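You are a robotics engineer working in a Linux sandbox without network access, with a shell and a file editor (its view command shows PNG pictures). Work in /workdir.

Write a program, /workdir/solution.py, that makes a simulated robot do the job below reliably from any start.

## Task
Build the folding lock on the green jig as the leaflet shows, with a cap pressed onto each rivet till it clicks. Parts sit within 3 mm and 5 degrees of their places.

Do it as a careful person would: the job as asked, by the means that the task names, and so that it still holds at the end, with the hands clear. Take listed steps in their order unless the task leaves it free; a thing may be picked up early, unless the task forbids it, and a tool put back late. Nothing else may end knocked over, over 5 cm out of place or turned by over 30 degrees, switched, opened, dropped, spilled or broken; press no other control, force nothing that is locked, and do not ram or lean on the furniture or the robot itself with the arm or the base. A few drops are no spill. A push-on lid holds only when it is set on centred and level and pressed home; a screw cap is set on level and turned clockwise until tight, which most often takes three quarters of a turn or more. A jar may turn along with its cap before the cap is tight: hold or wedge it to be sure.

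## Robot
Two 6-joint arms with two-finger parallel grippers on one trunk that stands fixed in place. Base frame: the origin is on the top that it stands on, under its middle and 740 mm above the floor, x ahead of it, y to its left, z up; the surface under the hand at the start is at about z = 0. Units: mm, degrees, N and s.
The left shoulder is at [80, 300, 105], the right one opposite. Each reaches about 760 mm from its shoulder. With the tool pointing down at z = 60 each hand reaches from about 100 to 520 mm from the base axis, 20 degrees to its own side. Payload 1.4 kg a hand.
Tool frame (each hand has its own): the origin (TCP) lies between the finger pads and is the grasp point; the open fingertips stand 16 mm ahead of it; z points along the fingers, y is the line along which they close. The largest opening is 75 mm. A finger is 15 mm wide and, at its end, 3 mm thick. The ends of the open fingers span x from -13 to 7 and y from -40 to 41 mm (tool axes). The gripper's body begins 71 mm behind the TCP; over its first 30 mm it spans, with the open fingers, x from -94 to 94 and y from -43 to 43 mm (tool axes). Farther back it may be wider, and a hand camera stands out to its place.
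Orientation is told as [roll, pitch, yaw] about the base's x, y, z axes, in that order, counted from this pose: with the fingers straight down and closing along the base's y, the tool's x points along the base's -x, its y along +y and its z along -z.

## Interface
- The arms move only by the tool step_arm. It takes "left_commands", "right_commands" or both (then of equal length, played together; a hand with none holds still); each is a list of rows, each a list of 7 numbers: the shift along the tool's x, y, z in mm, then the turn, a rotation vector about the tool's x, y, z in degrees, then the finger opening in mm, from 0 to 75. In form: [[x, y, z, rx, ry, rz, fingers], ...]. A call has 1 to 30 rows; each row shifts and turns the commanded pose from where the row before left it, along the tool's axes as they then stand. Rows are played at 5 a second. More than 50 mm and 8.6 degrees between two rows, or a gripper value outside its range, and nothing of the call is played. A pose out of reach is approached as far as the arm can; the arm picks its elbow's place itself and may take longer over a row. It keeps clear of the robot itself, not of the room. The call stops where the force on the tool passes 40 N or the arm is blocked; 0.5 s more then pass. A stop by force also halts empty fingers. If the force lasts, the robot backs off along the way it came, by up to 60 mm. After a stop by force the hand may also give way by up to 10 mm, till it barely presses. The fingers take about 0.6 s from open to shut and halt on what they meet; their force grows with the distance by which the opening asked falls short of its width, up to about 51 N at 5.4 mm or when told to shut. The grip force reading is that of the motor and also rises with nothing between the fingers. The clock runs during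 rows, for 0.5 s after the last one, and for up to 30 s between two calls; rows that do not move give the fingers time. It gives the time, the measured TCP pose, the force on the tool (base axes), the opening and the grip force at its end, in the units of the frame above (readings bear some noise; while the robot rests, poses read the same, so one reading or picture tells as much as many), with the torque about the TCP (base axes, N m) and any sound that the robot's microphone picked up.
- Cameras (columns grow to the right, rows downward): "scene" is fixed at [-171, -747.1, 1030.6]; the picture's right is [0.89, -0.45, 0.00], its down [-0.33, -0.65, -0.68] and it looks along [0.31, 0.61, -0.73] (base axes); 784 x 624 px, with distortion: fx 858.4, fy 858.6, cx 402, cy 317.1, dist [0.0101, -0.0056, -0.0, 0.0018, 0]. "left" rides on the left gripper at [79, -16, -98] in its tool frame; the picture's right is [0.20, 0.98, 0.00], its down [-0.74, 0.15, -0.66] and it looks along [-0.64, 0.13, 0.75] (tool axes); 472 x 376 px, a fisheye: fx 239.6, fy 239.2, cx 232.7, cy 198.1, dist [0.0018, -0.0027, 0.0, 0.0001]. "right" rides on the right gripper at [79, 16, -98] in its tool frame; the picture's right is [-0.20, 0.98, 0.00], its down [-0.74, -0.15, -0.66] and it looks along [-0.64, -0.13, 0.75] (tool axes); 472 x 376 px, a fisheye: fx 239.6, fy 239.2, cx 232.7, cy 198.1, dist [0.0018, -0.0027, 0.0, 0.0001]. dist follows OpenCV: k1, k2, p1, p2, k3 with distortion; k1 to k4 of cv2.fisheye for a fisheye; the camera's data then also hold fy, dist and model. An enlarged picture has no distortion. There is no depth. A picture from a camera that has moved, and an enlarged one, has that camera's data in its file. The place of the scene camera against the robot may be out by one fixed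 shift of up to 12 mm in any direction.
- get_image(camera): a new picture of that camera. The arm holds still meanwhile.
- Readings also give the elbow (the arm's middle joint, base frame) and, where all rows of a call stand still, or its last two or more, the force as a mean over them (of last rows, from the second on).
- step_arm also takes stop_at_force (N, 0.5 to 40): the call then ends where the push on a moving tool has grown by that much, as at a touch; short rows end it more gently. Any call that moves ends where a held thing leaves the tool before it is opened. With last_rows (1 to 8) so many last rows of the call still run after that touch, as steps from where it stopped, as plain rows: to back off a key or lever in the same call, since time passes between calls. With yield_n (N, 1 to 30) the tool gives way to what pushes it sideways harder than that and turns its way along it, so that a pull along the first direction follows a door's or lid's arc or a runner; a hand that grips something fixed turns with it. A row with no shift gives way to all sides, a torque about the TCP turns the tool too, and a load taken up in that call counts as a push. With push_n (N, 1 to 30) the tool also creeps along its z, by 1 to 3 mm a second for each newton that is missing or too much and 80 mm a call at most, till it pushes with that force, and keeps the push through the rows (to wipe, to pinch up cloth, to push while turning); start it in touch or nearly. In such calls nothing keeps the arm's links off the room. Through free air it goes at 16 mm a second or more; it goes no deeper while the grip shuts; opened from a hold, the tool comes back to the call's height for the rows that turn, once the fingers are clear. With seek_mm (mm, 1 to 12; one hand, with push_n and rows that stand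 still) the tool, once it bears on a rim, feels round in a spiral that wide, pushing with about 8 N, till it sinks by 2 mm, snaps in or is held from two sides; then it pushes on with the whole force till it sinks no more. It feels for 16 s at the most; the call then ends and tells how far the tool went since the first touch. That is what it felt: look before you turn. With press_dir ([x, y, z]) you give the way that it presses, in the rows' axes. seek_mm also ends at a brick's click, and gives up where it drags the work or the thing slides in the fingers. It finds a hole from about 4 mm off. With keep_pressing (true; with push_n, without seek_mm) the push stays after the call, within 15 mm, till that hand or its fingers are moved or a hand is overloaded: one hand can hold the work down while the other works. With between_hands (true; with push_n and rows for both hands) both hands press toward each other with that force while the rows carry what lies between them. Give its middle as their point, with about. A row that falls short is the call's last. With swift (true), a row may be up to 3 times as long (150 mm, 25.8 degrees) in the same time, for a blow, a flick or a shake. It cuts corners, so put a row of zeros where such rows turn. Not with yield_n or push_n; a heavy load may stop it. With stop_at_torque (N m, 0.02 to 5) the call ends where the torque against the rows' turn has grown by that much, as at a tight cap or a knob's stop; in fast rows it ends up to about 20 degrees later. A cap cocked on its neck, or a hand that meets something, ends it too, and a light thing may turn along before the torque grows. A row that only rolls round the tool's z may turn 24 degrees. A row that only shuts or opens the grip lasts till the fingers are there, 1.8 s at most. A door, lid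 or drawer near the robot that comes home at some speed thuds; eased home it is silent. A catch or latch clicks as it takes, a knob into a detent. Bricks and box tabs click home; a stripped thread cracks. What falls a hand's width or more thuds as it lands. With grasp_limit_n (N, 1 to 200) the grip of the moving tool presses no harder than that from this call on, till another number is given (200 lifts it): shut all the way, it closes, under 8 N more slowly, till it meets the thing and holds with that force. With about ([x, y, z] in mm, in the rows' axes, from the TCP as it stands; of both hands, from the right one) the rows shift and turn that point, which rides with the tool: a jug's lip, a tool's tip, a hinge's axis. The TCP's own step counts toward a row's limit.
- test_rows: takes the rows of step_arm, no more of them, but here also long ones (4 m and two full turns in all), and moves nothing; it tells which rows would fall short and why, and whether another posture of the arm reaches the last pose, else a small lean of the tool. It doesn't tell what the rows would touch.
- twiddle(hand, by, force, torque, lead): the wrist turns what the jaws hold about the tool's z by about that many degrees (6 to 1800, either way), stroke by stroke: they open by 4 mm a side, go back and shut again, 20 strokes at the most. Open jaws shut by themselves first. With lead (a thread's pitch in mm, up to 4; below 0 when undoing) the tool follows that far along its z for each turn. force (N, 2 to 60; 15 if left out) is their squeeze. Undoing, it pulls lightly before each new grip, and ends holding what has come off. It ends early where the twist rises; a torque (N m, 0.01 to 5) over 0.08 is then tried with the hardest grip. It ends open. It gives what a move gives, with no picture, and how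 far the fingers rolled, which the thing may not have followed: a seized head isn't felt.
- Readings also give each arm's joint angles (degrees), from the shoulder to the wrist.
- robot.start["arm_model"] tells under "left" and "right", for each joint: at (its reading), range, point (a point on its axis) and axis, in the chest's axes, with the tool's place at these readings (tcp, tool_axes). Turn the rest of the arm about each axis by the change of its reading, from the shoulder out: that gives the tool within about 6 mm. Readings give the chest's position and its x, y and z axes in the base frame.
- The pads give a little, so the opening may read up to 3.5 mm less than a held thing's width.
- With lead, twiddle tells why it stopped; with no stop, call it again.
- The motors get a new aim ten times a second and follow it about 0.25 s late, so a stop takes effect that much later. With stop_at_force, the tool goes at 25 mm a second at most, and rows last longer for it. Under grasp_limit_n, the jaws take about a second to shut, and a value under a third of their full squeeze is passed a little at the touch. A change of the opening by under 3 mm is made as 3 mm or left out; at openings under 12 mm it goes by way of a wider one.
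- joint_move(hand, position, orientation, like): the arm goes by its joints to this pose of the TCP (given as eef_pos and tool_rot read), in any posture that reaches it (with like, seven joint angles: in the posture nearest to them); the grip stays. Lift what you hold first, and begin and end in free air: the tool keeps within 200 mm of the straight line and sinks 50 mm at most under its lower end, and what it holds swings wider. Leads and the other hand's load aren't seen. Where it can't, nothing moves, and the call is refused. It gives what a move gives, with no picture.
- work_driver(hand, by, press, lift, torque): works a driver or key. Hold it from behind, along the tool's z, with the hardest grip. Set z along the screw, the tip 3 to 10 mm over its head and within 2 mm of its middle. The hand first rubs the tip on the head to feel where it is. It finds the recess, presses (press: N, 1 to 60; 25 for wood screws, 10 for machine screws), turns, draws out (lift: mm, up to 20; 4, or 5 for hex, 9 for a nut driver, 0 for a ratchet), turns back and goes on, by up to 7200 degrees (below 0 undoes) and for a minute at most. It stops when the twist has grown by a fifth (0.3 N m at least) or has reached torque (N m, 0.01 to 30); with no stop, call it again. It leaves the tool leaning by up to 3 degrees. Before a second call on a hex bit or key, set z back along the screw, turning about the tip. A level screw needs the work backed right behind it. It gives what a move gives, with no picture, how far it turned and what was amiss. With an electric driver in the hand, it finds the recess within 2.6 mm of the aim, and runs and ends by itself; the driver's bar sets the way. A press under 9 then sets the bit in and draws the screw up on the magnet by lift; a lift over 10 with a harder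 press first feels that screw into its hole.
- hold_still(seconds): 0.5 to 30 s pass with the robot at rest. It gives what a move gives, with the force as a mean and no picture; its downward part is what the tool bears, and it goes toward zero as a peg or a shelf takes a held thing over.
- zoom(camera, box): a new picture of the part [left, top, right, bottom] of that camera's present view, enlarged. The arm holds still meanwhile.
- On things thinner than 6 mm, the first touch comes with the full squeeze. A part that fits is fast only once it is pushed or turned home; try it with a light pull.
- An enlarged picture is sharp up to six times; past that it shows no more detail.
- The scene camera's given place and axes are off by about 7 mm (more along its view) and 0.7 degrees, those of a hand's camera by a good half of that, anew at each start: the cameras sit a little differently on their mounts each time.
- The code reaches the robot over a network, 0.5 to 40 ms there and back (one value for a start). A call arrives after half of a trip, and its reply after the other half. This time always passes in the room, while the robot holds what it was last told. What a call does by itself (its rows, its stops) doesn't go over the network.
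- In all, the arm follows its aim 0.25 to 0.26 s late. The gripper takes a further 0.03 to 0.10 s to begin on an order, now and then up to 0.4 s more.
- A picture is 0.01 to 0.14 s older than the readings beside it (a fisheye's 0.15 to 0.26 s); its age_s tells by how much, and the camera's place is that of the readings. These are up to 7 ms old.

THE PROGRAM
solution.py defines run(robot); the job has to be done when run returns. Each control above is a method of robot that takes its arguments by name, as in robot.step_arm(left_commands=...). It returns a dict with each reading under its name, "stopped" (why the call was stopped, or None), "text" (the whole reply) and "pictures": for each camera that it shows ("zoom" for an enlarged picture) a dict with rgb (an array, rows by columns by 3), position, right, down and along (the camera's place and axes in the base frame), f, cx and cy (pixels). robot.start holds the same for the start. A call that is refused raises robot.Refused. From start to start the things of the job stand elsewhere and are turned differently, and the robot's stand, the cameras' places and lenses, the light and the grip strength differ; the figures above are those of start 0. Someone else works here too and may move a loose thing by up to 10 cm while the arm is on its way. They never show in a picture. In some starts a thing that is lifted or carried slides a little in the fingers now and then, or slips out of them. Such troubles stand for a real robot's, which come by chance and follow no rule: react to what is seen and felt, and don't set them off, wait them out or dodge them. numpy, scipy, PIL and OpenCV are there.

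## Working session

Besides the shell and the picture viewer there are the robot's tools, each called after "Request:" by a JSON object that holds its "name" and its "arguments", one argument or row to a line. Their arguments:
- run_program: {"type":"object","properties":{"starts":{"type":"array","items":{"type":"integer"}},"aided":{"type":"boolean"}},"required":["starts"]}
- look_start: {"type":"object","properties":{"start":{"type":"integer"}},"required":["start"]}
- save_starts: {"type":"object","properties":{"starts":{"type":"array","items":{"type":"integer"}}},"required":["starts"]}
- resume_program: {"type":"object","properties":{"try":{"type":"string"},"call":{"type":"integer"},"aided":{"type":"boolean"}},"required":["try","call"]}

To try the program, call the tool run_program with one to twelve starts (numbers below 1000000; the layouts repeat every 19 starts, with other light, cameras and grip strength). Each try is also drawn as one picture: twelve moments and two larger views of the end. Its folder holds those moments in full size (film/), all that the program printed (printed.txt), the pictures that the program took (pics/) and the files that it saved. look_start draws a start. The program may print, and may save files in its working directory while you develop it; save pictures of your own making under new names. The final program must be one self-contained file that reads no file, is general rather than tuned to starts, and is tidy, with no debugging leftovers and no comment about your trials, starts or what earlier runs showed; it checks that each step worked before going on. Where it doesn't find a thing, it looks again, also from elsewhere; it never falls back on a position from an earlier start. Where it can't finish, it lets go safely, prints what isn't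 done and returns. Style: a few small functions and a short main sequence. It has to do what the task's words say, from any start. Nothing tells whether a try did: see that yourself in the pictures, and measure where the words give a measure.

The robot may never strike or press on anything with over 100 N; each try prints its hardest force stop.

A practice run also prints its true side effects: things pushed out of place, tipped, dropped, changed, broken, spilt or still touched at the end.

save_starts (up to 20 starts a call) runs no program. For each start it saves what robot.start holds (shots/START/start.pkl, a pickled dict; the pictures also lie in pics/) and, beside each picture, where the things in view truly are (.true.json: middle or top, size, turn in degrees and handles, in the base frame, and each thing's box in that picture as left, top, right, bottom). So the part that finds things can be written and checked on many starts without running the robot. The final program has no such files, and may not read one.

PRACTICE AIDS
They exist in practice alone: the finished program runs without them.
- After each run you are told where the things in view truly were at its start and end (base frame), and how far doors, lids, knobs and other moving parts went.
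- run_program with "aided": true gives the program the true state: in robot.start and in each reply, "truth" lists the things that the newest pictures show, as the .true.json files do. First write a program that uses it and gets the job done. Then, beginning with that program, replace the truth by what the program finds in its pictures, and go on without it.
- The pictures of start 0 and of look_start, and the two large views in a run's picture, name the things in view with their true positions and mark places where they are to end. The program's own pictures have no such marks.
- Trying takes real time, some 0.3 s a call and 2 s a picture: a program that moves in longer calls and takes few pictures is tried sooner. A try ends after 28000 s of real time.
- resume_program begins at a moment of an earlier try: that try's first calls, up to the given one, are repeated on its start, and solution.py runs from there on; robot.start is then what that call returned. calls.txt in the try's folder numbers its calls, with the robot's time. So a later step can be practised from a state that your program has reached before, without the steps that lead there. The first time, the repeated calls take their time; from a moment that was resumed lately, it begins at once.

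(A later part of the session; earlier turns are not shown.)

```bash
cd /workdir; cat src/p6* src/p7*
```

```text
# ---------------------------------------------------------------- the bench and moving over it

CLEAR = 52.0  # a height above all parts
FROM_SHOULDER = np.min([norm(PLAN - p[:2], axis=-1) for p in SHOULDER.values()], 0)
TRUNK = np.maximum(400.0 * (np.minimum(FROM_SHOULDER, norm(PLAN, axis=-1)) < 55), 165 * (FROM_SHOULDER < 80))
WORK_AREA = (PLAN[..., 0] > 110) & (FROM_SHOULDER < 580)
EASY_JOINTS = np.array([0, 5, 98, 75, 0, 0])
PARKED = {"left": pointing(270, 400, 145, 20, -4), "right": pointing(290, -340, 145, -10, -4)}


def hand_points(opening):
    """Points on the fingers, from shut to this opening, and on the body of the hand and its camera."""
    points = [(x, y, z) for x in np.linspace(-94, 94, 9) for y in (-45, -15, 15, 45) for z in (-71, -120, -190)]
    points += [(110, y, -98) for y in (-16, 16)]
    for z in (16, 13, 9, 4, -2, -10, -20, -33, -47, -62):
        outer = opening / 2 + np.interp(-z, [-16, 11.6, 42, 62], [2.6, 7.3, 19.7, 25])
        for x in np.linspace(-5.2 - 1.15 * (16 - z), 6.5, 3 + (16 - z) // 8):
            points += [(x, y, z) for y in (-outer, 3 - opening / 2, opening / 2 - 3, outer)]
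    return np.array(points)


def covered(points):
    """The cells of the plan under the hull of some points."""
    hull = cv2.convexHull(np.rint((points[:, 1::-1] - PLAN[0, 0, ::-1]) / CELL * 16).astype(np.int32))
    return cv2.fillConvexPoly(np.zeros(PLAN.shape[:2], np.uint8), hull, 1, shift=4) > 0


def stacked(heights, pieces):
    for shape, pose in pieces:
        for corners in shape.solids:
            heights = np.maximum(heights, covered(carry(pose, corners)) * carry(pose, corners)[:, 2].max())
    return heights + np.zeros(PLAN.shape[:2], np.float32)


def widened(heights, mm):
    size = 2 * round(mm / CELL) + 1
    return cv2.dilate(heights.astype(np.float32), cv2.getStructuringElement(cv2.MORPH_ELLIPSE, (size, size)))


def overlap(heights, poses, points):
    """How deep points that ride on each pose dip into a height map; negative where they are above it."""
    placed = carry(poses.astype(np.float32), points)
    return (heights[cell_of(placed)] - placed[..., 2]).max(-1)


class Bench:
    """The arms, and what is known of the top in front of them."""

    def __init__(self, robot):
        self.robot, self.arms = robot, [Arm(robot, "right"), Arm(robot, "left")]
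        self.random, self.failures = np.random.default_rng(0), 0
        self.jig, self.boards = None, []
        self.built, self.loose = [], []  # parts on the jig, in its frame, and parts elsewhere
        self.tall = TRUNK

    @property
    def area(self):
        return WORK_AREA & (self.tall == 0)

    @property
    def assembly(self):
        return JIG + [part.piece for part in self.built]

    @property
    def slabs(self):
        return self.boards + moved(self.jig, JIG[7:8])

    @property
    def holder(self):
        return next((arm for arm in self.arms if arm.load), None)

    @property
    def open_slots(self):
        return [slot for slot in SLOTS if slot not in self.built]

    def pieces(self, without=None):
        jig = moved(self.jig, self.assembly) if self.jig is not None else []
        return self.boards + jig + [part.piece for part in self.loose if part is not without]

    def levels(self):
        """The height of whatever a loose part would lie on."""
        return np.maximum(stacked(0, self.boards), BOARD * (stacked(0, self.slabs[-1:]) > 0))

    def heights(self, without=None):
        return stacked(self.tall, self.pieces(without))


def park(bench, arm):
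    if not arm.parked:
        arm.follow(clear_way(bench, arm, PARKED[arm.hand]))
        arm.parked = True


def travel(bench, arm, tool):
    """Takes an arm through free air, with the other one out of the way and as high as it needs to be."""
    park(bench, next(other for other in bench.arms if other is not arm))
    arm.parked = False
    arm.arrive(clear_way(bench, arm, tool))


def clear_way(bench, arm, tool):
    heights, points = widened(bench.heights(), 10), hand_points(max(arm.grip, arm.opening))
    if arm.load:
        points = np.vstack([points, arm.load.corners[::5]])
    ends = np.array([arm.aim, arm.motors_for(tool)])

    def way(share):
        return np.vstack([ends + share * (EASY_JOINTS - ends) * [0, 1, 1, 1, 1, 0], ends[1:]])

    def risk(share):
        tools = arm.tool_at(np.linspace(*way(share)[:2], 40))
        return np.maximum(0, overlap(heights, tools, points) + 25).mean() + 2 * share

    return way(min((0, 0.15, 0.3, 0.5, 0.75, 1), key=risk))


def vantages(bench, arm, count=4000):
    """Joint angles, drawn at random, at which the hand is well clear of everything."""
    low, high = [120, -260, 85, -180, -32, -22], [480, 260, 150, 180, 32, 22]
    x, y, *rest = bench.random.uniform(low, high, (4 * count, 6)).T
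    tools = pointing(x, y * 1.5 + SHOULDER[arm.hand][1] / 2, *rest)
    q = arm.motors_for(tools)
    keep = (joint_room(arm.hand, q) > 8) & (norm(tools[:, :2, 3] - SHOULDER[arm.hand][:2], axis=1) > 190) & (abs(q[:, 0]) < 85)
    q, tools = q[keep][:count], tools[keep][:count]
    return q[overlap(np.maximum(widened(bench.heights(), 30), CLEAR), tools, hand_points(75)[::3]) < -25]


def sight(arm, q, points):
    """For each set of joint angles: the distance along the top from the camera to each point, infinite if it is hidden."""
    lens, tools = View(arm.lens, arm.camera, [*fingers(75, 9), (PALM, shift(-40))]), arm.tool_at(q)
    back, eyes = inv(tools), (tools @ lens.pose)[:, :2, 3]
    return np.array([np.where(lens.sees(carry(back, point[None])[:, 0], border=30), norm(eyes - point[:2], axis=1), np.inf)
                     for point in points]).T


def ring_vantages(bench, arm, count=10):
    """Widely differing joint angles from which most rings are in view."""
    q = vantages(bench, arm)
    rings = (sight(arm, q, carry(bench.jig, PINS[:6])) < 270).sum(1)
    q = q[rings >= min(4, np.sort(rings)[-10 * count])]
    chosen = [np.median(q, 0)]
    for _ in range(count):
        chosen.append(q[norm((q[:, None] - chosen) / [20, 20, 30, 30, 25, 60], axis=-1).min(1).argmax()])
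    return sorted(chosen[1:], key=lambda q: q[5])


def look_from(bench, arm, tool):
    arm.grip = 75.0
    travel(bench, arm, tool)
    return arm.look()


def overview(bench):
    """Pictures of the whole top, never twice from quite the same places."""
    places = [(330, 300, 0), (380, 310, 50), (290, 320, 90), (300, 300, -85), (290, 140, 35), (260, 130, -40), (230, 60, -110)]
    views = []
    for arm, side in zip(bench.arms, (-1, 1)):
        for x, y, yaw in places + bench.random.uniform(-1, 1, (len(places), 3)) * [8, 15, 6]:
            views.append(look_from(bench, arm, pointing(x, side * y, 140, side * yaw, -4)))
    return views


def gauge(bench):
    """Finds the jig and learns each arm's errors from views of its rings; gives those views."""
    views = overview(bench)
    for arm in bench.arms:
        own = [view for view in views if view.arm is arm]
        gauge_mount(arm, own)
        gauge_tint(arm, own)
    sightings = [(view, ray) for view in views for ray in rings_in(view.arm.locate(view))]
    if len(sightings) < 8:
        raise Trouble("the jig was not found")
    jig = place_jig(sightings)
    for reach in (35, 15):
        jig, _ = gauge_arms(sightings, jig, reach)
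    bench.jig = right_way_round(jig, views)
    far_end = carry(bench.jig, JIG[7][0].corners)[:, 0].max()
    unknown = np.maximum(2 * (PLAN[..., 0] - far_end), norm(PLAN - bench.jig[:2, 3], axis=-1) - 300)
    bench.tall = np.maximum(TRUNK, unknown)
    for arm in bench.arms[::-1]:
        for q in ring_vantages(bench, arm):
            views.append(look_from(bench, arm, arm.tool_at(q)))
            sightings += [(views[-1], ray) for ray in rings_in(views[-1])]
    for reach in (35, 15, 7):
        jig, misses = gauge_arms(sightings, jig, reach)
    if np.median(misses) > 0.4:
        raise Trouble("the views of the jig do not agree")
    bench.jig = right_way_round(jig, views)
    return views


# ---------------------------------------------------------------- mapping the top

TRAY = [(slab(299, 189, 0.3, 8, 5), np.eye(4))]
LEAFLET = [(Shape([at_height(outline(0, 297, 210, 1, 1), 0)], spacing=5), shift(z=4.5) @ turn(Y, -60.5))]
RAILS = 17.0  # the level of the links on their rack
FLAT = [5, 5, 0.3, 0.1, 0.1, 3]  # the spread of a pose on a known level


def mosaic(views, z):
    """The level z as the nearest views show it: redness, blueness and brightness against the bare top."""
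    pictures, distances = np.zeros((3, len(views), *PLAN.shape[:2]), np.float16), []
    for n, view in enumerate(views):
        picture, seen = from_above(view, z)
        pictures[:, n] = np.moveaxis(picture, -1, 0)
        distances.append(np.where(seen, norm(PLAN - view.eye[:2], axis=-1), 999).astype(np.int16))
    used = distances < np.minimum(450, np.min(distances, 0) + 130)
    middle, seen = np.maximum(0, used.sum(0) - 1)[None] // 2, used.any(0)
    red, blue, bright = (np.take_along_axis(np.sort(np.where(used, p, 99), 0), middle, 0)[0].astype(float) for p in pictures)
    return seen * red, seen * blue, seen * (bright - np.median(bright[seen & (PLAN[..., 0] < 400)]))


def depth_in(mask):
    """How far each cell lies inside a mask, in mm."""
    return cv2.distanceTransform(mask.astype(np.uint8), cv2.DIST_L2, 5).clip(0, 1000) * CELL


def patches(mask, least, thinnest, gaps=0.0):
    """The patches of a mask of at least so many square mm, without their thin parts and with their gaps filled."""
    mask = depth_in(depth_in(depth_in(mask) <= thinnest / 2) <= (thinnest + gaps) / 2) > gaps / 2
    count, labels, stats, _ = cv2.connectedComponentsWithStats(mask.astype(np.uint8))
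    return [labels == i for i in range(1, count) if stats[i, 4] * CELL ** 2 > least]


def place_of(patch):
    """The middle of a patch, with x along its length."""
    points = PLAN[patch]
    return shift(*points.mean(0)) @ turn(Z, heading(np.linalg.eigh(np.cov(points.T))[1][:, 1]))


def leaflet_heights(bench, views):
    """The leaflet stands somewhere beyond the jig."""
    far_end = carry(bench.jig, JIG[7][0].corners)[:, 0].max()
    places = [shift(far_end + x, bench.jig[1, 3] + y) for x in (20, 80, 140) for y in range(-150, 151, 60)]
    fit = find(closest(views, np.array([far_end, bench.jig[1, 3], 0]), 24)[::3], LEAFLET, places, [40, 40, 0, 0, 0, 4], 5, [10, 10, 2, 0.3, 1, 3])
    if fit.match < 0.5:
        return np.clip(2 * (PLAN[..., 0] - far_end), 0, 400)
    x, y, _ = carry(inv(fit.pose), at_height(PLAN.reshape(-1, 2), 0)).T.reshape(3, *PLAN.shape[:2])
    return widened(np.clip(6 + 1.8 * x, 0, 270) * (abs(y) < 210), 4)


def map_tall_things(bench, views):
    """The leaflet and any heap of cloth."""
    red = mosaic(views, 8)[0]
    bench.tall = np.maximum(TRUNK, leaflet_heights(bench, views))
    for patch in patches((red < -0.3) & (bench.tall == 0) & (widened(stacked(0, moved(bench.jig, JIG)), 20) == 0), 2500, 8, 30):
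        bench.tall = np.maximum(bench.tall, patch * np.minimum(130, 40 + 2 * depth_in(patch)))


def map_boards(bench, views):
    """The wooden boards on which the parts lie."""
    red, blue, _ = mosaic(views, 8)
    bench.boards = []
    for patch in patches((red - blue > 0.28) & (red < 0.7), 20000, 10, 44):
        poses = place_of(patch) @ turn(Z, [-12, -6, 0, 6, 12])
        pose = find(closest(views, poses[0, :3, 3], 6), TRAY, poses, [30, 30, 0, 0, 0, 3], 3, FLAT).pose
        bench.boards.append((TRAY[0][0], shift(*pose[:2, 3], 1) @ turn(Z, heading(pose[:3, 0]))))


# ---------------------------------------------------------------- finding the parts

def shadow(view, corners, z):
    """The cells of the level z that some corners cover in a view."""
    way = corners - view.eye
    return covered(view.eye + way * (z - view.eye[2]) / way[:, 2:])


def peaks(rank, least, apart):
    """The cells in which a map is highest within so many mm, the highest first."""
    cells = np.argwhere((rank > least) & (rank == widened(rank, apart)))
    return tuple(cells[np.argsort(-rank[tuple(cells.T)])].T)


def link_suspects(bench, views):
    """The poses on the plan of bars that are darker or greyer than what lies on both sides of them."""
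    red, _, bright = mosaic(views, 16)
    shade, yaws, contrasts = (bright + 1.5 * abs(red)).astype(np.float32), np.arange(0, 180, 10), []
    for yaw in yaws:
        x, y = np.tensordot(turn(Z, -yaw)[:2, :2], (np.indices((81, 81)) - 40) * CELL, 1)
        zones = ((abs(x) < 75) & (abs(y - middle) < half) for middle, half in ((0, 9), (-21, 4), (21, 4)))
        bar, *sides = (cv2.filter2D(shade, -1, zone / zone.sum()) for zone in zones)
        contrasts.append(np.min(sides, 0) - bar)
    cells = peaks(np.max(contrasts, 0).astype(np.float32) * bench.area, 0.1, 22)
    places = shift(*PLAN[cells].T) @ turn(Z, yaws[np.argmax(contrasts, 0)[cells]])
    built = [bench.jig @ slot.pose for slot in bench.built if slot.kind is LINK]
    return [place for place in places
            if not any(norm(place[:2, 3] - link[:2, 3]) < 25 and abs(place[:3, 0] @ link[:3, 0]) > 0.97 for link in built)]


def head_suspects(bench, views):
    """The poses on the plan of large orange patches."""
    red = mosaic(views, 20)[0]
    wood = np.percentile(red[bench.levels() == 9], 75) if bench.boards else 0.35
    return [place_of(patch) for patch in patches((red > wood + 0.11) & (bench.tall == 0), 1000, 14, 4)]


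def oddness(bench, view, z):
    """How much each place differs from the surface that it is on, times how well the view tells that, and that weight."""
    picture, seen = from_above(view, z)
    coarse = np.clip(picture * [100, 100, 40] + [128, 128, 0], 0, 255).astype(np.uint8)
    slabs = [carry(pose, shape.corners) for shape, pose in bench.slabs]
    bare = ~np.any([shadow(view, corners, z) for corners in slabs], 0)
    for shape, pose in moved(bench.jig, bench.assembly) + [part.piece for part in bench.loose if not part.kind.round]:
        if shape is not JIG[7][0]:
            seen &= ~shadow(view, carry(pose, shape.corners), z)
    odd, told = np.zeros(seen.shape), np.zeros(seen.shape)
    neutral = (np.indices(seen.shape).sum(0) % 2 * 255).astype(np.uint8)[..., None]
    for surface in [bare] + [shadow(view, corners[corners[:, 2] > 5], z) for corners in slabs]:
        inside = depth_in(surface & seen) > 2.5
        usual = cv2.medianBlur(np.where(inside[..., None], coarse, neutral), 21).astype(np.float32)
        odd, told = odd + inside * norm((coarse - usual) / [67, 67, 40], axis=-1), told + inside
    weight = told * np.exp(-norm(PLAN - view.eye[:2], axis=-1) / 70)
    return odd * weight, weight


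def small_suspects(bench, views):
    """Spots that differ from their surface, the plainest first, as points."""
    total = sum(np.array(oddness(bench, view, 10)) for view in views)
    odd = blurred(total[0], 4) / (blurred(total[1], 4) + 0.02)
    on_jig, orange = bench.levels() == BOARD, [slot.piece for slot in bench.built if slot.kind in (CAP, HEAD)]
    odd += blurred(mosaic(views, 30)[0] > 0.4, 4) * on_jig * (widened(stacked(0, moved(bench.jig, orange)), 10) == 0)
    apart = depth_in(stacked(bench.tall, [part.piece for part in bench.loose if not part.kind.round]) == 0)
    cells = peaks((odd * (apart > 5) * bench.area).astype(np.float32), 0.13, 16)
    rank = (odd * np.clip(apart / 30, 0, 1) * np.where(on_jig, 0.5, 1))[cells]
    return at_height(PLAN[cells][np.argsort(-rank)], 12)


def looks_like(view, kind, pose):
    """Whether a part's colour is there: caps and the head are orange, the rest is grey."""
    inside = carry(pose, kind.middle + 0.8 * (kind.shape.corners - kind.middle))
    red, _, blue = sample(view.rgb, view.project(inside)[None])[0].T + 4.0
    return kind is LINK or (np.percentile(np.log(red / blue), 85) > 0.6) == (kind is not RIVET)


def levels_for(bench, kind, place, reach):
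    """The levels on which a part could lie near a pose on the plan."""
    ground = stacked(bench.levels(), moved(bench.jig, [slot.piece for slot in bench.built if slot.kind is LINK]))
    levels = set(ground[cell_of(carry(place, at_height(circle(reach + 5), 0)))].round())
    if not kind.round and max(levels) >= BOARD:
        levels |= {BOARD + 4, BOARD + 11, BOARD + 18, BOARD + 25}
    return levels | ({RAILS} if kind is LINK and 9 in levels else set())


def recognise(bench, views, kind, place, reach):
    """The best fit of a part of some kind near a pose on the plan, whichever way up and on whichever level it lies."""
    levels, around = levels_for(bench, kind, place, reach), moved(bench.jig, [slot.piece for slot in bench.built])
    yaws, pitch, fits = [-6, 6, 174, 186] if kind is LINK else np.arange(0, 360, 20), 1.3 if kind.round else 2.5, []
    for rest in kind.rests:
        for level in levels:
            poses = place @ kind.grounded(kind.lying(rest, yaws), level)
            reaches = [reach, reach, 0, 0, 0, 0 if len(poses) == 1 else 7 if kind is LINK else 10]
            fits.append(find(views, kind.pieces, poses, reaches, pitch, [4, 4, 0.7, 1, 1, 8], around, 6))
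    best = max([Fit(place)] + [fit for fit in fits if looks_like(views[0], kind, fit.pose)], key=lambda fit: fit.evidence)
    if (len(levels) > 1 or BOARD in levels) and 0 < best.match < 0.62:
        lean = 24 if kind.round else 10
        leaning = find(views, kind.pieces, [best.pose], [6, 6, 0, lean, lean, 0], pitch, [4, 4, 3, 6, 6, 6], around)
        best = leaning if leaning.match > best.match + 0.06 else best
    return best


def visits(bench, points, within):
    """Brings a camera near to each of some points; yields its arm and the numbers of the points that are then in view."""
    places = [vantages(bench, arm) for arm in bench.arms]
    distances = [sight(arm, q, points) for arm, q in zip(bench.arms, places)]
    least = np.array([np.maximum(d.min(0), within - 25) + norm(points - SHOULDER[arm.hand], axis=1) / 100
                      for arm, d in zip(bench.arms, distances)])
    for n, (arm, q) in enumerate(zip(bench.arms, places)):
        near = (distances[n] < least[n] + 25) & (least.argmin(0) == n)
        while near.any():
            best = np.argmax(near.sum(1) - norm(q - arm.q, axis=1) / 100 - 9 * ~near.any(1))
            arm.grip = 75.0
            travel(bench, arm, arm.tool_at(q[best]))
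            yield arm, np.flatnonzero(near[best])
            near &= ~near[best]


def missing(bench, kind):
    known = bench.built + bench.loose + [arm.load for arm in bench.arms if arm.load]
    return sum(slot.kind is kind for slot in SLOTS) - sum(part.kind is kind for part in known)


def admit(bench, fits, margin=0.0):
    """Adds parts to the loose ones, the best fit first, if some are missing and no known part is in their place."""
    for kind, fit in sorted(fits, key=lambda f: -f[1].match):
        part, others = Part(kind, fit.pose), bench.loose + [Part(slot.kind, bench.jig @ slot.pose) for slot in bench.built]
        taken = stacked(0, [other.piece for other in others])[cell_of(part.middle)] > part.middle[2]
        if fit.match > kind.least_match + margin and missing(bench, kind) > 0 and not taken:
            bench.loose.append(part)


def find_large_parts(bench, views):
    for kind, suspects in ((LINK, link_suspects), (HEAD, head_suspects)):
        if missing(bench, kind) > 0:
            places = suspects(bench, views)[:missing(bench, kind) + 6]
            admit(bench, [(kind, recognise(bench, closest(views, carry(p, [0, 0, 20]), 3), kind, p, 20)) for p in places])


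def find_small_parts(bench, views):
    """Looks closely at the spots that stand out, and at last at the rings and rivets that should be free."""
    slots = [carry(bench.jig, slot.middle) for slot in bench.open_slots if slot.kind.round]
    spots, fits = np.vstack([small_suspects(bench, views)[:30], *slots[:6]]), []
    while len(spots) and (wanted := missing(bench, RIVET) + missing(bench, CAP)) > 0:
        batch, spots = spots[:wanted + 2], spots[wanted + 2:]
        for arm, numbers in visits(bench, batch, 120):
            for spot in batch[numbers]:
                view = arm.zoom(spot[None], 26)
                fits += [(kind, recognise(bench, [view], kind, shift(*spot[:2]), 15)) for kind in (RIVET, CAP)]
        admit(bench, fits, 0.13)
    admit(bench, fits)


def scan(bench):
    """Looks the top over, from new places each time, for all parts that are not yet built in."""
    views = [arm.look() for arm, _ in visits(bench, at_height(PLAN[::20, ::20][bench.area[::20, ::20]], 10), 170)]
    bench.loose = []
    map_boards(bench, views)
    find_large_parts(bench, views)
    find_small_parts(bench, views)
```

```bash
cd /workdir; cat src/p8* src/p9*
```

```text
# ---------------------------------------------------------------- choosing grasps and places to change hands

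HOVER = 45.0  # mm above a grasp or a place from which the hand comes down
HOP = 2.0  # the cost of setting a part down and picking it up again
LEANS = np.arange(-18, 19, 6)  # a part that is let go leaning by so much falls onto its face


def efforts(arm, heights, kind, poses, grasps, give, whim):
    """For each pose of a part and each grasp: how awkward it is for an arm, and the tool's pose, up to `give` mm higher."""
    tools = poses.astype(np.float32)[:, None, None] @ (kind.spins @ grasps[:, None]).astype(np.float32)
    costs = np.full(tools.shape[:3], np.inf)
    points, maps = hand_points(kind.opening), [widened(heights, margin) for margin in (2, 7)]
    upright = np.argwhere((tools[..., 2, 2] < -np.cos(np.radians(48))) & (abs(tools[..., 2, 1]) < 0.55))
    for some in np.array_split(upright, 1 + len(upright) // 1500):
        some = tuple(some.T)
        room = np.minimum(*(joint_room(arm.hand, arm.motors_for(shift(z=z) @ tools[some])) for z in (0, HOVER)))
        some, room = tuple(index[room > 3] for index in some), room[room > 3]
        rise, squeeze = (np.maximum(0, overlap(m, tools[some], points) + 1.3) for m in maps)
        pitch, roll = np.degrees(np.arcsin(tools[some][:, 2, :2].T))
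        costs[some] = (((pitch - 5) / 28) ** 2 + (roll / 15) ** 2 + 3 * np.exp((4 - room) / 4)
                       + (rise / 3) ** 2 + np.minimum(squeeze - rise, 5) / 2.5 + np.where(rise > give, np.inf, whim(len(rise))))
        tools[(*some, 2, 3)] += rise
    best = costs.argmin(2)[..., None]
    return np.take_along_axis(costs, best, 2)[..., 0], np.take_along_axis(tools, best[..., None, None], 2)[:, :, 0]


def resting_places(bench, kind):
    """Poses in which a part could lie on the bare top between the arms."""
    spots = PLAN[::5, ::5].reshape(-1, 2)
    spots = spots[np.max([norm(spots - p[:2], axis=1) for p in SHOULDER.values()], 0) < 470]
    ways = np.vstack([kind.lying(rest, np.arange(0, 360, 30)) for rest in kind.rests])
    places = shift(*bench.random.permutation(spots[spots[:, 0] > 90]).T)[:, None] @ ways
    free = overlap(widened(bench.heights(), 14), places.reshape(-1, 4, 4), kind.shape.corners[::9]).reshape(-1, len(ways)) < 0.5
    chosen = np.flatnonzero(free.any(1))[:20]
    return places[chosen][free[chosen]]


class Plan:
    """What it costs to bring a part into a slot, set down on the way as often as need be; with no slot, to put it aside."""

    def __init__(self, bench, kind, slot=None):
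        self.bench, self.kind, self.slot = bench, kind, slot
        self.whim = lambda count: bench.failures * bench.random.exponential(3, count)  # after a failure, try other ways
        self.places, grasps = resting_places(bench, kind), kind.grasps
        apart = step_between(*(np.stack(np.broadcast_arrays(grasps[:, None], grasps)).reshape(2, -1, 4, 4)))
        lean = norm(apart[:, 3:], axis=1).reshape(len(grasps), -1)
        leaning = np.where((lean < 1 + self.kind.round * LEANS.max()) & (norm(apart[:, :3], axis=1) < 5).reshape(lean.shape), (lean / 18) ** 2, np.inf)
        there = np.array([efforts(arm, bench.heights(), self.kind, self.places, grasps, 3.5, self.whim)[0] for arm in bench.arms])
        direct = np.array([self.fitting(arm, grasps)[0] for arm in bench.arms])
        self.held = direct
        for _ in range(4):
            self.lying = HOP + (there + self.held[:, None] + kind.risks).min((0, 2)) if slot else np.zeros(len(self.places))
            via = (there + self.lying[:, None]).min(1, initial=np.inf)
            self.held = np.minimum(direct, (via[:, None] + leaning).min(2))

    def fitting(self, arm, grasps):
        """For each grasp: the cost of putting the part straight into the slot, and the tool's pose."""
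        if not self.slot:
            return np.full(len(grasps), np.inf), grasps
        goal = Part(self.kind, self.bench.jig @ self.slot.pose)
        heights = np.where(covered(goal.corners), BOARD, self.bench.heights())
        costs, tools = efforts(arm, heights, self.kind, goal.pose[None], grasps, 3, self.whim)
        return 2 * costs[0], tools[0]

    def picking(self, part):
        """The least cost for a loose part, with the arm and the pose of its tool."""
        options = []
        for arm, held in zip(self.bench.arms, self.held):
            costs, tools = efforts(arm, self.bench.heights(part), self.kind, part.pose[None], self.kind.grasps, 3.5, self.whim)
            costs = costs[0] + held + self.kind.risks
            options.append((costs.min(), arm, tools[0, costs.argmin()]))
        return min(options, key=lambda option: option[0])

    def releasing(self, arm):
        """For the part in a hand: the tool's pose at which to let go, and how the part then lies, or None in its slot."""
        grasp, middle = inv(arm.load.pose), shift(*self.kind.middle)
        leans = LEANS if self.kind.round else np.zeros(1)
        costs, tools = efforts(arm, self.bench.heights(), self.kind, self.places, middle @ turn(Y, leans) @ inv(middle) @ grasp, 6, self.whim)
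        costs += (leans / 18) ** 2 + self.lying[:, None]
        direct, tool = self.fitting(arm, grasp[None])
        if direct[0] < costs.min(initial=np.inf):
            return tool[0], None
        if np.isinf(costs).all():
            raise Trouble(f"there is no place for the {self.kind.name}")
        place, lean = np.unravel_index(costs.argmin(), costs.shape)
        return tools[place, lean], self.places[place]


# ---------------------------------------------------------------- handling the parts

def differs(a, b, mm, degrees):
    step = step_between(a, b)
    return norm(step[:3]) > mm or norm(step[3:]) > degrees


def examine(bench, arm, part):
    """Takes a close look at how a loose part lies."""
    place = shift(*part.middle[:2]) @ turn(Z, heading(part.pose[:3, 1]) - 90)
    fit = recognise(bench, [arm.zoom(part.corners, 14)], part.kind, place, 12)
    if fit.match < part.kind.least_match:
        raise Lost(f"a {part.kind.name} is no longer where it was")
    part.pose = fit.pose


def check_grip(arm):
    low, high = arm.load.kind.widths
    if not low < arm.opening < high:
        name, arm.load = arm.load.kind.name, None
        raise Lost(f"the {name} is not between the fingers")


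def squared(hold):
    """Between flat pads a part lies centred, and square to the line along which they close."""
    pitch = np.degrees(np.arctan2(hold[0, 2], hold[2, 2]))
    return shift(hold[0, 3], 0, hold[2, 3]) @ turn(Y, pitch) @ turn(Z, 180 * (hold[1, 1] < 0))


def measure_hold(arm, view):
    """Finds how the part sits in the fingers."""
    check_grip(arm)
    view = copy(view)
    view.pose, view.solids = arm.camera, fingers(view.opening)
    arm.load.pose = track([view], arm.load.kind.pieces, squared(arm.load.pose), [7, 0, 7, 0, 18, 0], [1.5, 0.4, 1.5, 0.3, 2, 0.5]).pose


def look_at_load(arm):
    measure_hold(arm, arm.zoom(carry(arm.tool, arm.load.corners), 9))


def pick(bench, arm, part, tool):
    """Picks a part up, unless it turns out to lie differently."""
    arm.grip, before = part.kind.opening, copy(part)
    travel(bench, arm, shift(z=HOVER) @ tool)
    examine(bench, arm, part)
    if differs(before.pose, part.pose, 7, 7):
        return
    tool = shift(*part.middle) @ turn(Z, heading((part.pose @ inv(before.pose))[:3, 0])) @ shift(*-before.middle) @ tool
    arm.approach(shift(z=part.corners[:, 2].max() + 18 - tool[2, 3]) @ tool, 1.0)
    arm.descend(shift(z=-1.3) @ tool)
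    arm.set_grip(0)
    bench.loose.remove(part)
    arm.load, arm.clicked = Part(part.kind, squared(inv(arm.tool) @ part.pose)), False
    check_grip(arm)
    arm.glide(shift(z=HOVER) @ tool, 15)
    look_at_load(arm)


def let_go(arm):
    """Opens the fingers and lifts them."""
    tool, opening, arm.load = arm.tool, arm.load.kind.opening, None
    arm.set_grip(opening)
    arm.glide(shift(z=HOVER) @ tool, 15)


def set_down(bench, arm, tool, place):
    """Sets the part on the bare top, unless it has slid in the fingers on the way."""
    before = arm.load.pose
    travel(bench, arm, shift(z=HOVER) @ tool)
    look_at_load(arm)
    if differs(before, arm.load.pose, 2.5, 5):
        return
    tool = shift(z=max(0, -carry(tool, arm.load.corners)[:, 2].min())) @ tool
    arm.approach(shift(z=8) @ tool, 1.5)
    arm.descend(tool)
    bench.loose.append(Part(arm.load.kind, place))
    let_go(arm)


# ---------------------------------------------------------------- building a part in

def sight_jig(bench, arm, views, jig):
    """Where the jig is from this arm's present pose; it is searched for unless `jig` comes from a sighting just before."""
    marks = JIG + [slot.piece for slot in bench.built if slot.kind.round]
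    cover = moved(jig, [slot.piece for slot in bench.built if not slot.kind.round])
    cover += moved(arm.tool, [arm.load.piece]) if arm.load else []
    reaches = np.multiply([4.5, 4.5, 3, 0, 0, 0], jig is bench.jig)
    fit = find(views, marks, [jig], reaches, 1.5, [1.5, 1.5, 1.5, 0.4, 0.4, 0.4], cover)
    if fit.match < 0.3:
        raise Lost("the jig is no longer where it was")
    return fit.pose


def sight_slot(bench, arm, slot, jig):
    """Measures the hold and the jig's pose in the same pictures."""
    views = [arm.look(), arm.zoom(np.vstack([carry(arm.tool, arm.load.corners), carry(jig, slot.corners)]), 10)]
    measure_hold(arm, views[1])
    return sight_jig(bench, arm, views, jig)


def sits(bench, arm, slot, jig):
    """Whether a close look shows a built part in its slot."""
    views = [arm.look(), arm.zoom(carry(jig, slot.corners), 10)]
    jig = sight_jig(bench, arm, views, jig)
    around = moved(jig, JIG + [other.piece for other in bench.built if other is not slot])
    fit = track(views[1:], slot.kind.pieces, jig @ slot.pose, [4, 4, 0, 0, 0, 0], [1.5, 1.5, 0.4, 0.7, 0.7, 1], around)
    return fit.match > 0.3 and not differs(jig @ slot.pose, fit.pose, 3, 5)


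def push(arm, tool, force):
    """Presses down at a pose with some force; gives by how much the tool stays above it."""
    arm.follow([arm.motors_for(tool) + arm.trail + arm.strain([0, 0, -force])], 8)
    return arm.tool[2, 3] - tool[2, 3]


def press_till_click(arm, tool, forces):
    for force in forces:
        if not arm.clicked:
            with suppress(Trouble):
                push(arm, tool, force)
    arm.glide(tool)


def press_with_fingertips(arm, cap, tool):
    """For a cap that is too stiff to be pressed home while it is gripped."""
    arm.set_grip(0)
    tip = carry(tool, [np.clip(-40 * tool[2, 0], -4, 4), 0, 15])
    tool = shift(*carry(cap, [0, 0, 14]) - tip) @ tool
    arm.approach(shift(z=5) @ tool, 0.8)
    press_till_click(arm, tool, (8, 16, 24, 30, 36, 40))
    arm.glide(shift(z=HOVER) @ tool, 15)
    arm.set_grip(CAP.opening)


def insert(arm, slot, tool):
    """Lowers the part onto its place; whether it has gone down all the way."""
    arm.glide(tool, 4)
    return push(arm, tool, 3) < min(3.5, slot.entry / 2) or arm.clicked


def finish(bench, arm, slot, tool, jig):
    """Presses a cap home, lets go, and checks that the part sits."""
    press_till_click(arm, tool, (10, 15, 20, 25) if slot.kind is CAP else ())
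    bench.built.append(slot)
    let_go(arm)
    if not arm.clicked and not sits(bench, arm, slot, jig):
        bench.built.remove(slot)
        raise Lost(f"{slot.name} does not sit in its place")
    if slot.kind is CAP and not arm.clicked:
        press_with_fingertips(arm, jig @ slot.pose, tool)
        if not arm.clicked:
            print(f"Not done: {slot.name} is on its rivet but was not heard to click.")


def build_in(bench, arm, slot, tool):
    """Lines the part up over its ring or rivet and lowers it, a little to the side each time it has caught on the rim."""
    goal = inv(bench.jig) @ tool @ arm.load.pose
    goal[:3, 3] = slot.pose[:3, 3]
    travel(bench, arm, shift(z=HOVER) @ tool)
    jig, misses = bench.jig, 0
    for _ in range(14):
        jig = sight_slot(bench, arm, slot, jig)
        aside = carry(turn(Z, 137 * misses), [0.9 * (misses > 1), 0, 0])
        tool = shift(*aside) @ jig @ goal @ inv(arm.load.pose)
        above = shift(z=slot.entry + 3) @ tool
        astray = carry(above, arm.load.corners) - carry(arm.tool, arm.load.corners)
        if norm(astray * [1, 1, 0.3], axis=1).max() < 1.6:
            if insert(arm, slot, tool):
                return finish(bench, arm, slot, tool, jig)
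            misses += 1
            arm.glide(shift(z=6) @ above)
        arm.approach(above, 0.6)
    raise Lost(f"{slot.name} does not go in")


# ---------------------------------------------------------------- the job

def deliver(bench, plan, parts):
    """Brings the part in a hand, or else the handiest of some parts, to the plan's goal; whether any was within reach."""
    for _ in range(14):
        if arm := bench.holder:
            tool, place = plan.releasing(arm)
            if place is None:
                build_in(bench, arm, plan.slot, tool)
                return True
            set_down(bench, arm, tool, place)
            if not arm.load and not plan.slot:
                return True
            parts = bench.loose[-1:]
        else:
            cost, arm, tool, part = min(((*plan.picking(part), part) for part in parts), key=lambda o: o[0], default=[np.inf] * 4)
            if np.isinf(cost):
                return False
            pick(bench, arm, part, tool)
    raise Trouble(f"no {plan.kind.name} came nearer to its place")


def near(bench, corners, mm):
    """The loose parts within so many mm of some corners, seen from above."""
    zone = widened(covered(corners), mm) > 0
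    return [part for part in bench.loose if (covered(part.corners) & zone).any()]


def fill(bench, slot):
    """Puts a part into a slot; what lies in the way of that is put aside first."""
    if not bench.holder:
        for part in near(bench, carry(bench.jig, slot.corners), 10):
            deliver(bench, Plan(bench, part.kind), [part])
    parts = [part for part in bench.loose if part.kind is slot.kind]
    if deliver(bench, Plan(bench, slot.kind, slot), parts):
        return
    neighbours = [other for part in bench.loose if part.kind is slot.kind for other in near(bench, part.corners, 25) if other is not part]
    if not any(deliver(bench, Plan(bench, other.kind), [other]) for other in neighbours):
        raise Lost(f"there is no {slot.kind.name} within reach")


def inspect(bench):
    """Looks at the built parts and gives those out of place. Unless a cap holds them, they and what is on them are loose again."""
    fast = [slot for slot in bench.built if any(slot.meets(cap) for cap in bench.built if cap.kind is CAP)]
    slots, faulty = [slot for slot in bench.built if not (slot.kind is RIVET and slot in fast)], []
    if slots:
        for arm, numbers in visits(bench, carry(bench.jig, [slot.middle for slot in slots]), 110):
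            faulty += [slots[n] for n in numbers if not sits(bench, arm, slots[n], bench.jig)]
    for n, slot in enumerate(SLOTS):
        bared = any(slot.meets(lower) and lower not in bench.built for lower in SLOTS[:n])
        if slot in bench.built and slot not in fast and (slot in faulty or bared):
            bench.built.remove(slot)
    return faulty


def back_off(bench):
    """Lifts the working hand after a mishap."""
    for arm in bench.arms:
        if not arm.parked:
            if not arm.load:
                arm.set_grip(max(arm.grip, min(75, arm.opening + 12)))
            arm.glide(shift(z=max(0, 75 - arm.tool[2, 3])) @ arm.tool)
            if arm.load:
                check_grip(arm)


def empty_hands(bench):
    if bench.holder:
        deliver(bench, Plan(bench, bench.holder.load.kind), [])


def survey(bench):
    views = gauge(bench)
    map_tall_things(bench, [view.arm.locate(view) for view in views])


def work(bench, mishaps=15):
    lost, shaken = not bench.loose, False
    while bench.open_slots and mishaps > 0 and bench.failures < 6:
        try:
            if shaken:
                back_off(bench)
            if lost:
                empty_hands(bench)
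                inspect(bench)
                scan(bench)
            lost = shaken = False
            fill(bench, bench.open_slots[0])
            bench.failures = 0
        except Trouble as trouble:
            print("Trouble:", trouble)
            mishaps, bench.failures = mishaps - 1, bench.failures + 1
            lost, shaken = lost or isinstance(trouble, Lost), True


def withdraw(bench):
    """Sets down what is still held and takes both hands away."""
    for step in (back_off, empty_hands):
        with suppress(Trouble):
            step(bench)
    for arm in bench.arms:
        with suppress(Trouble):
            park(bench, arm)
```

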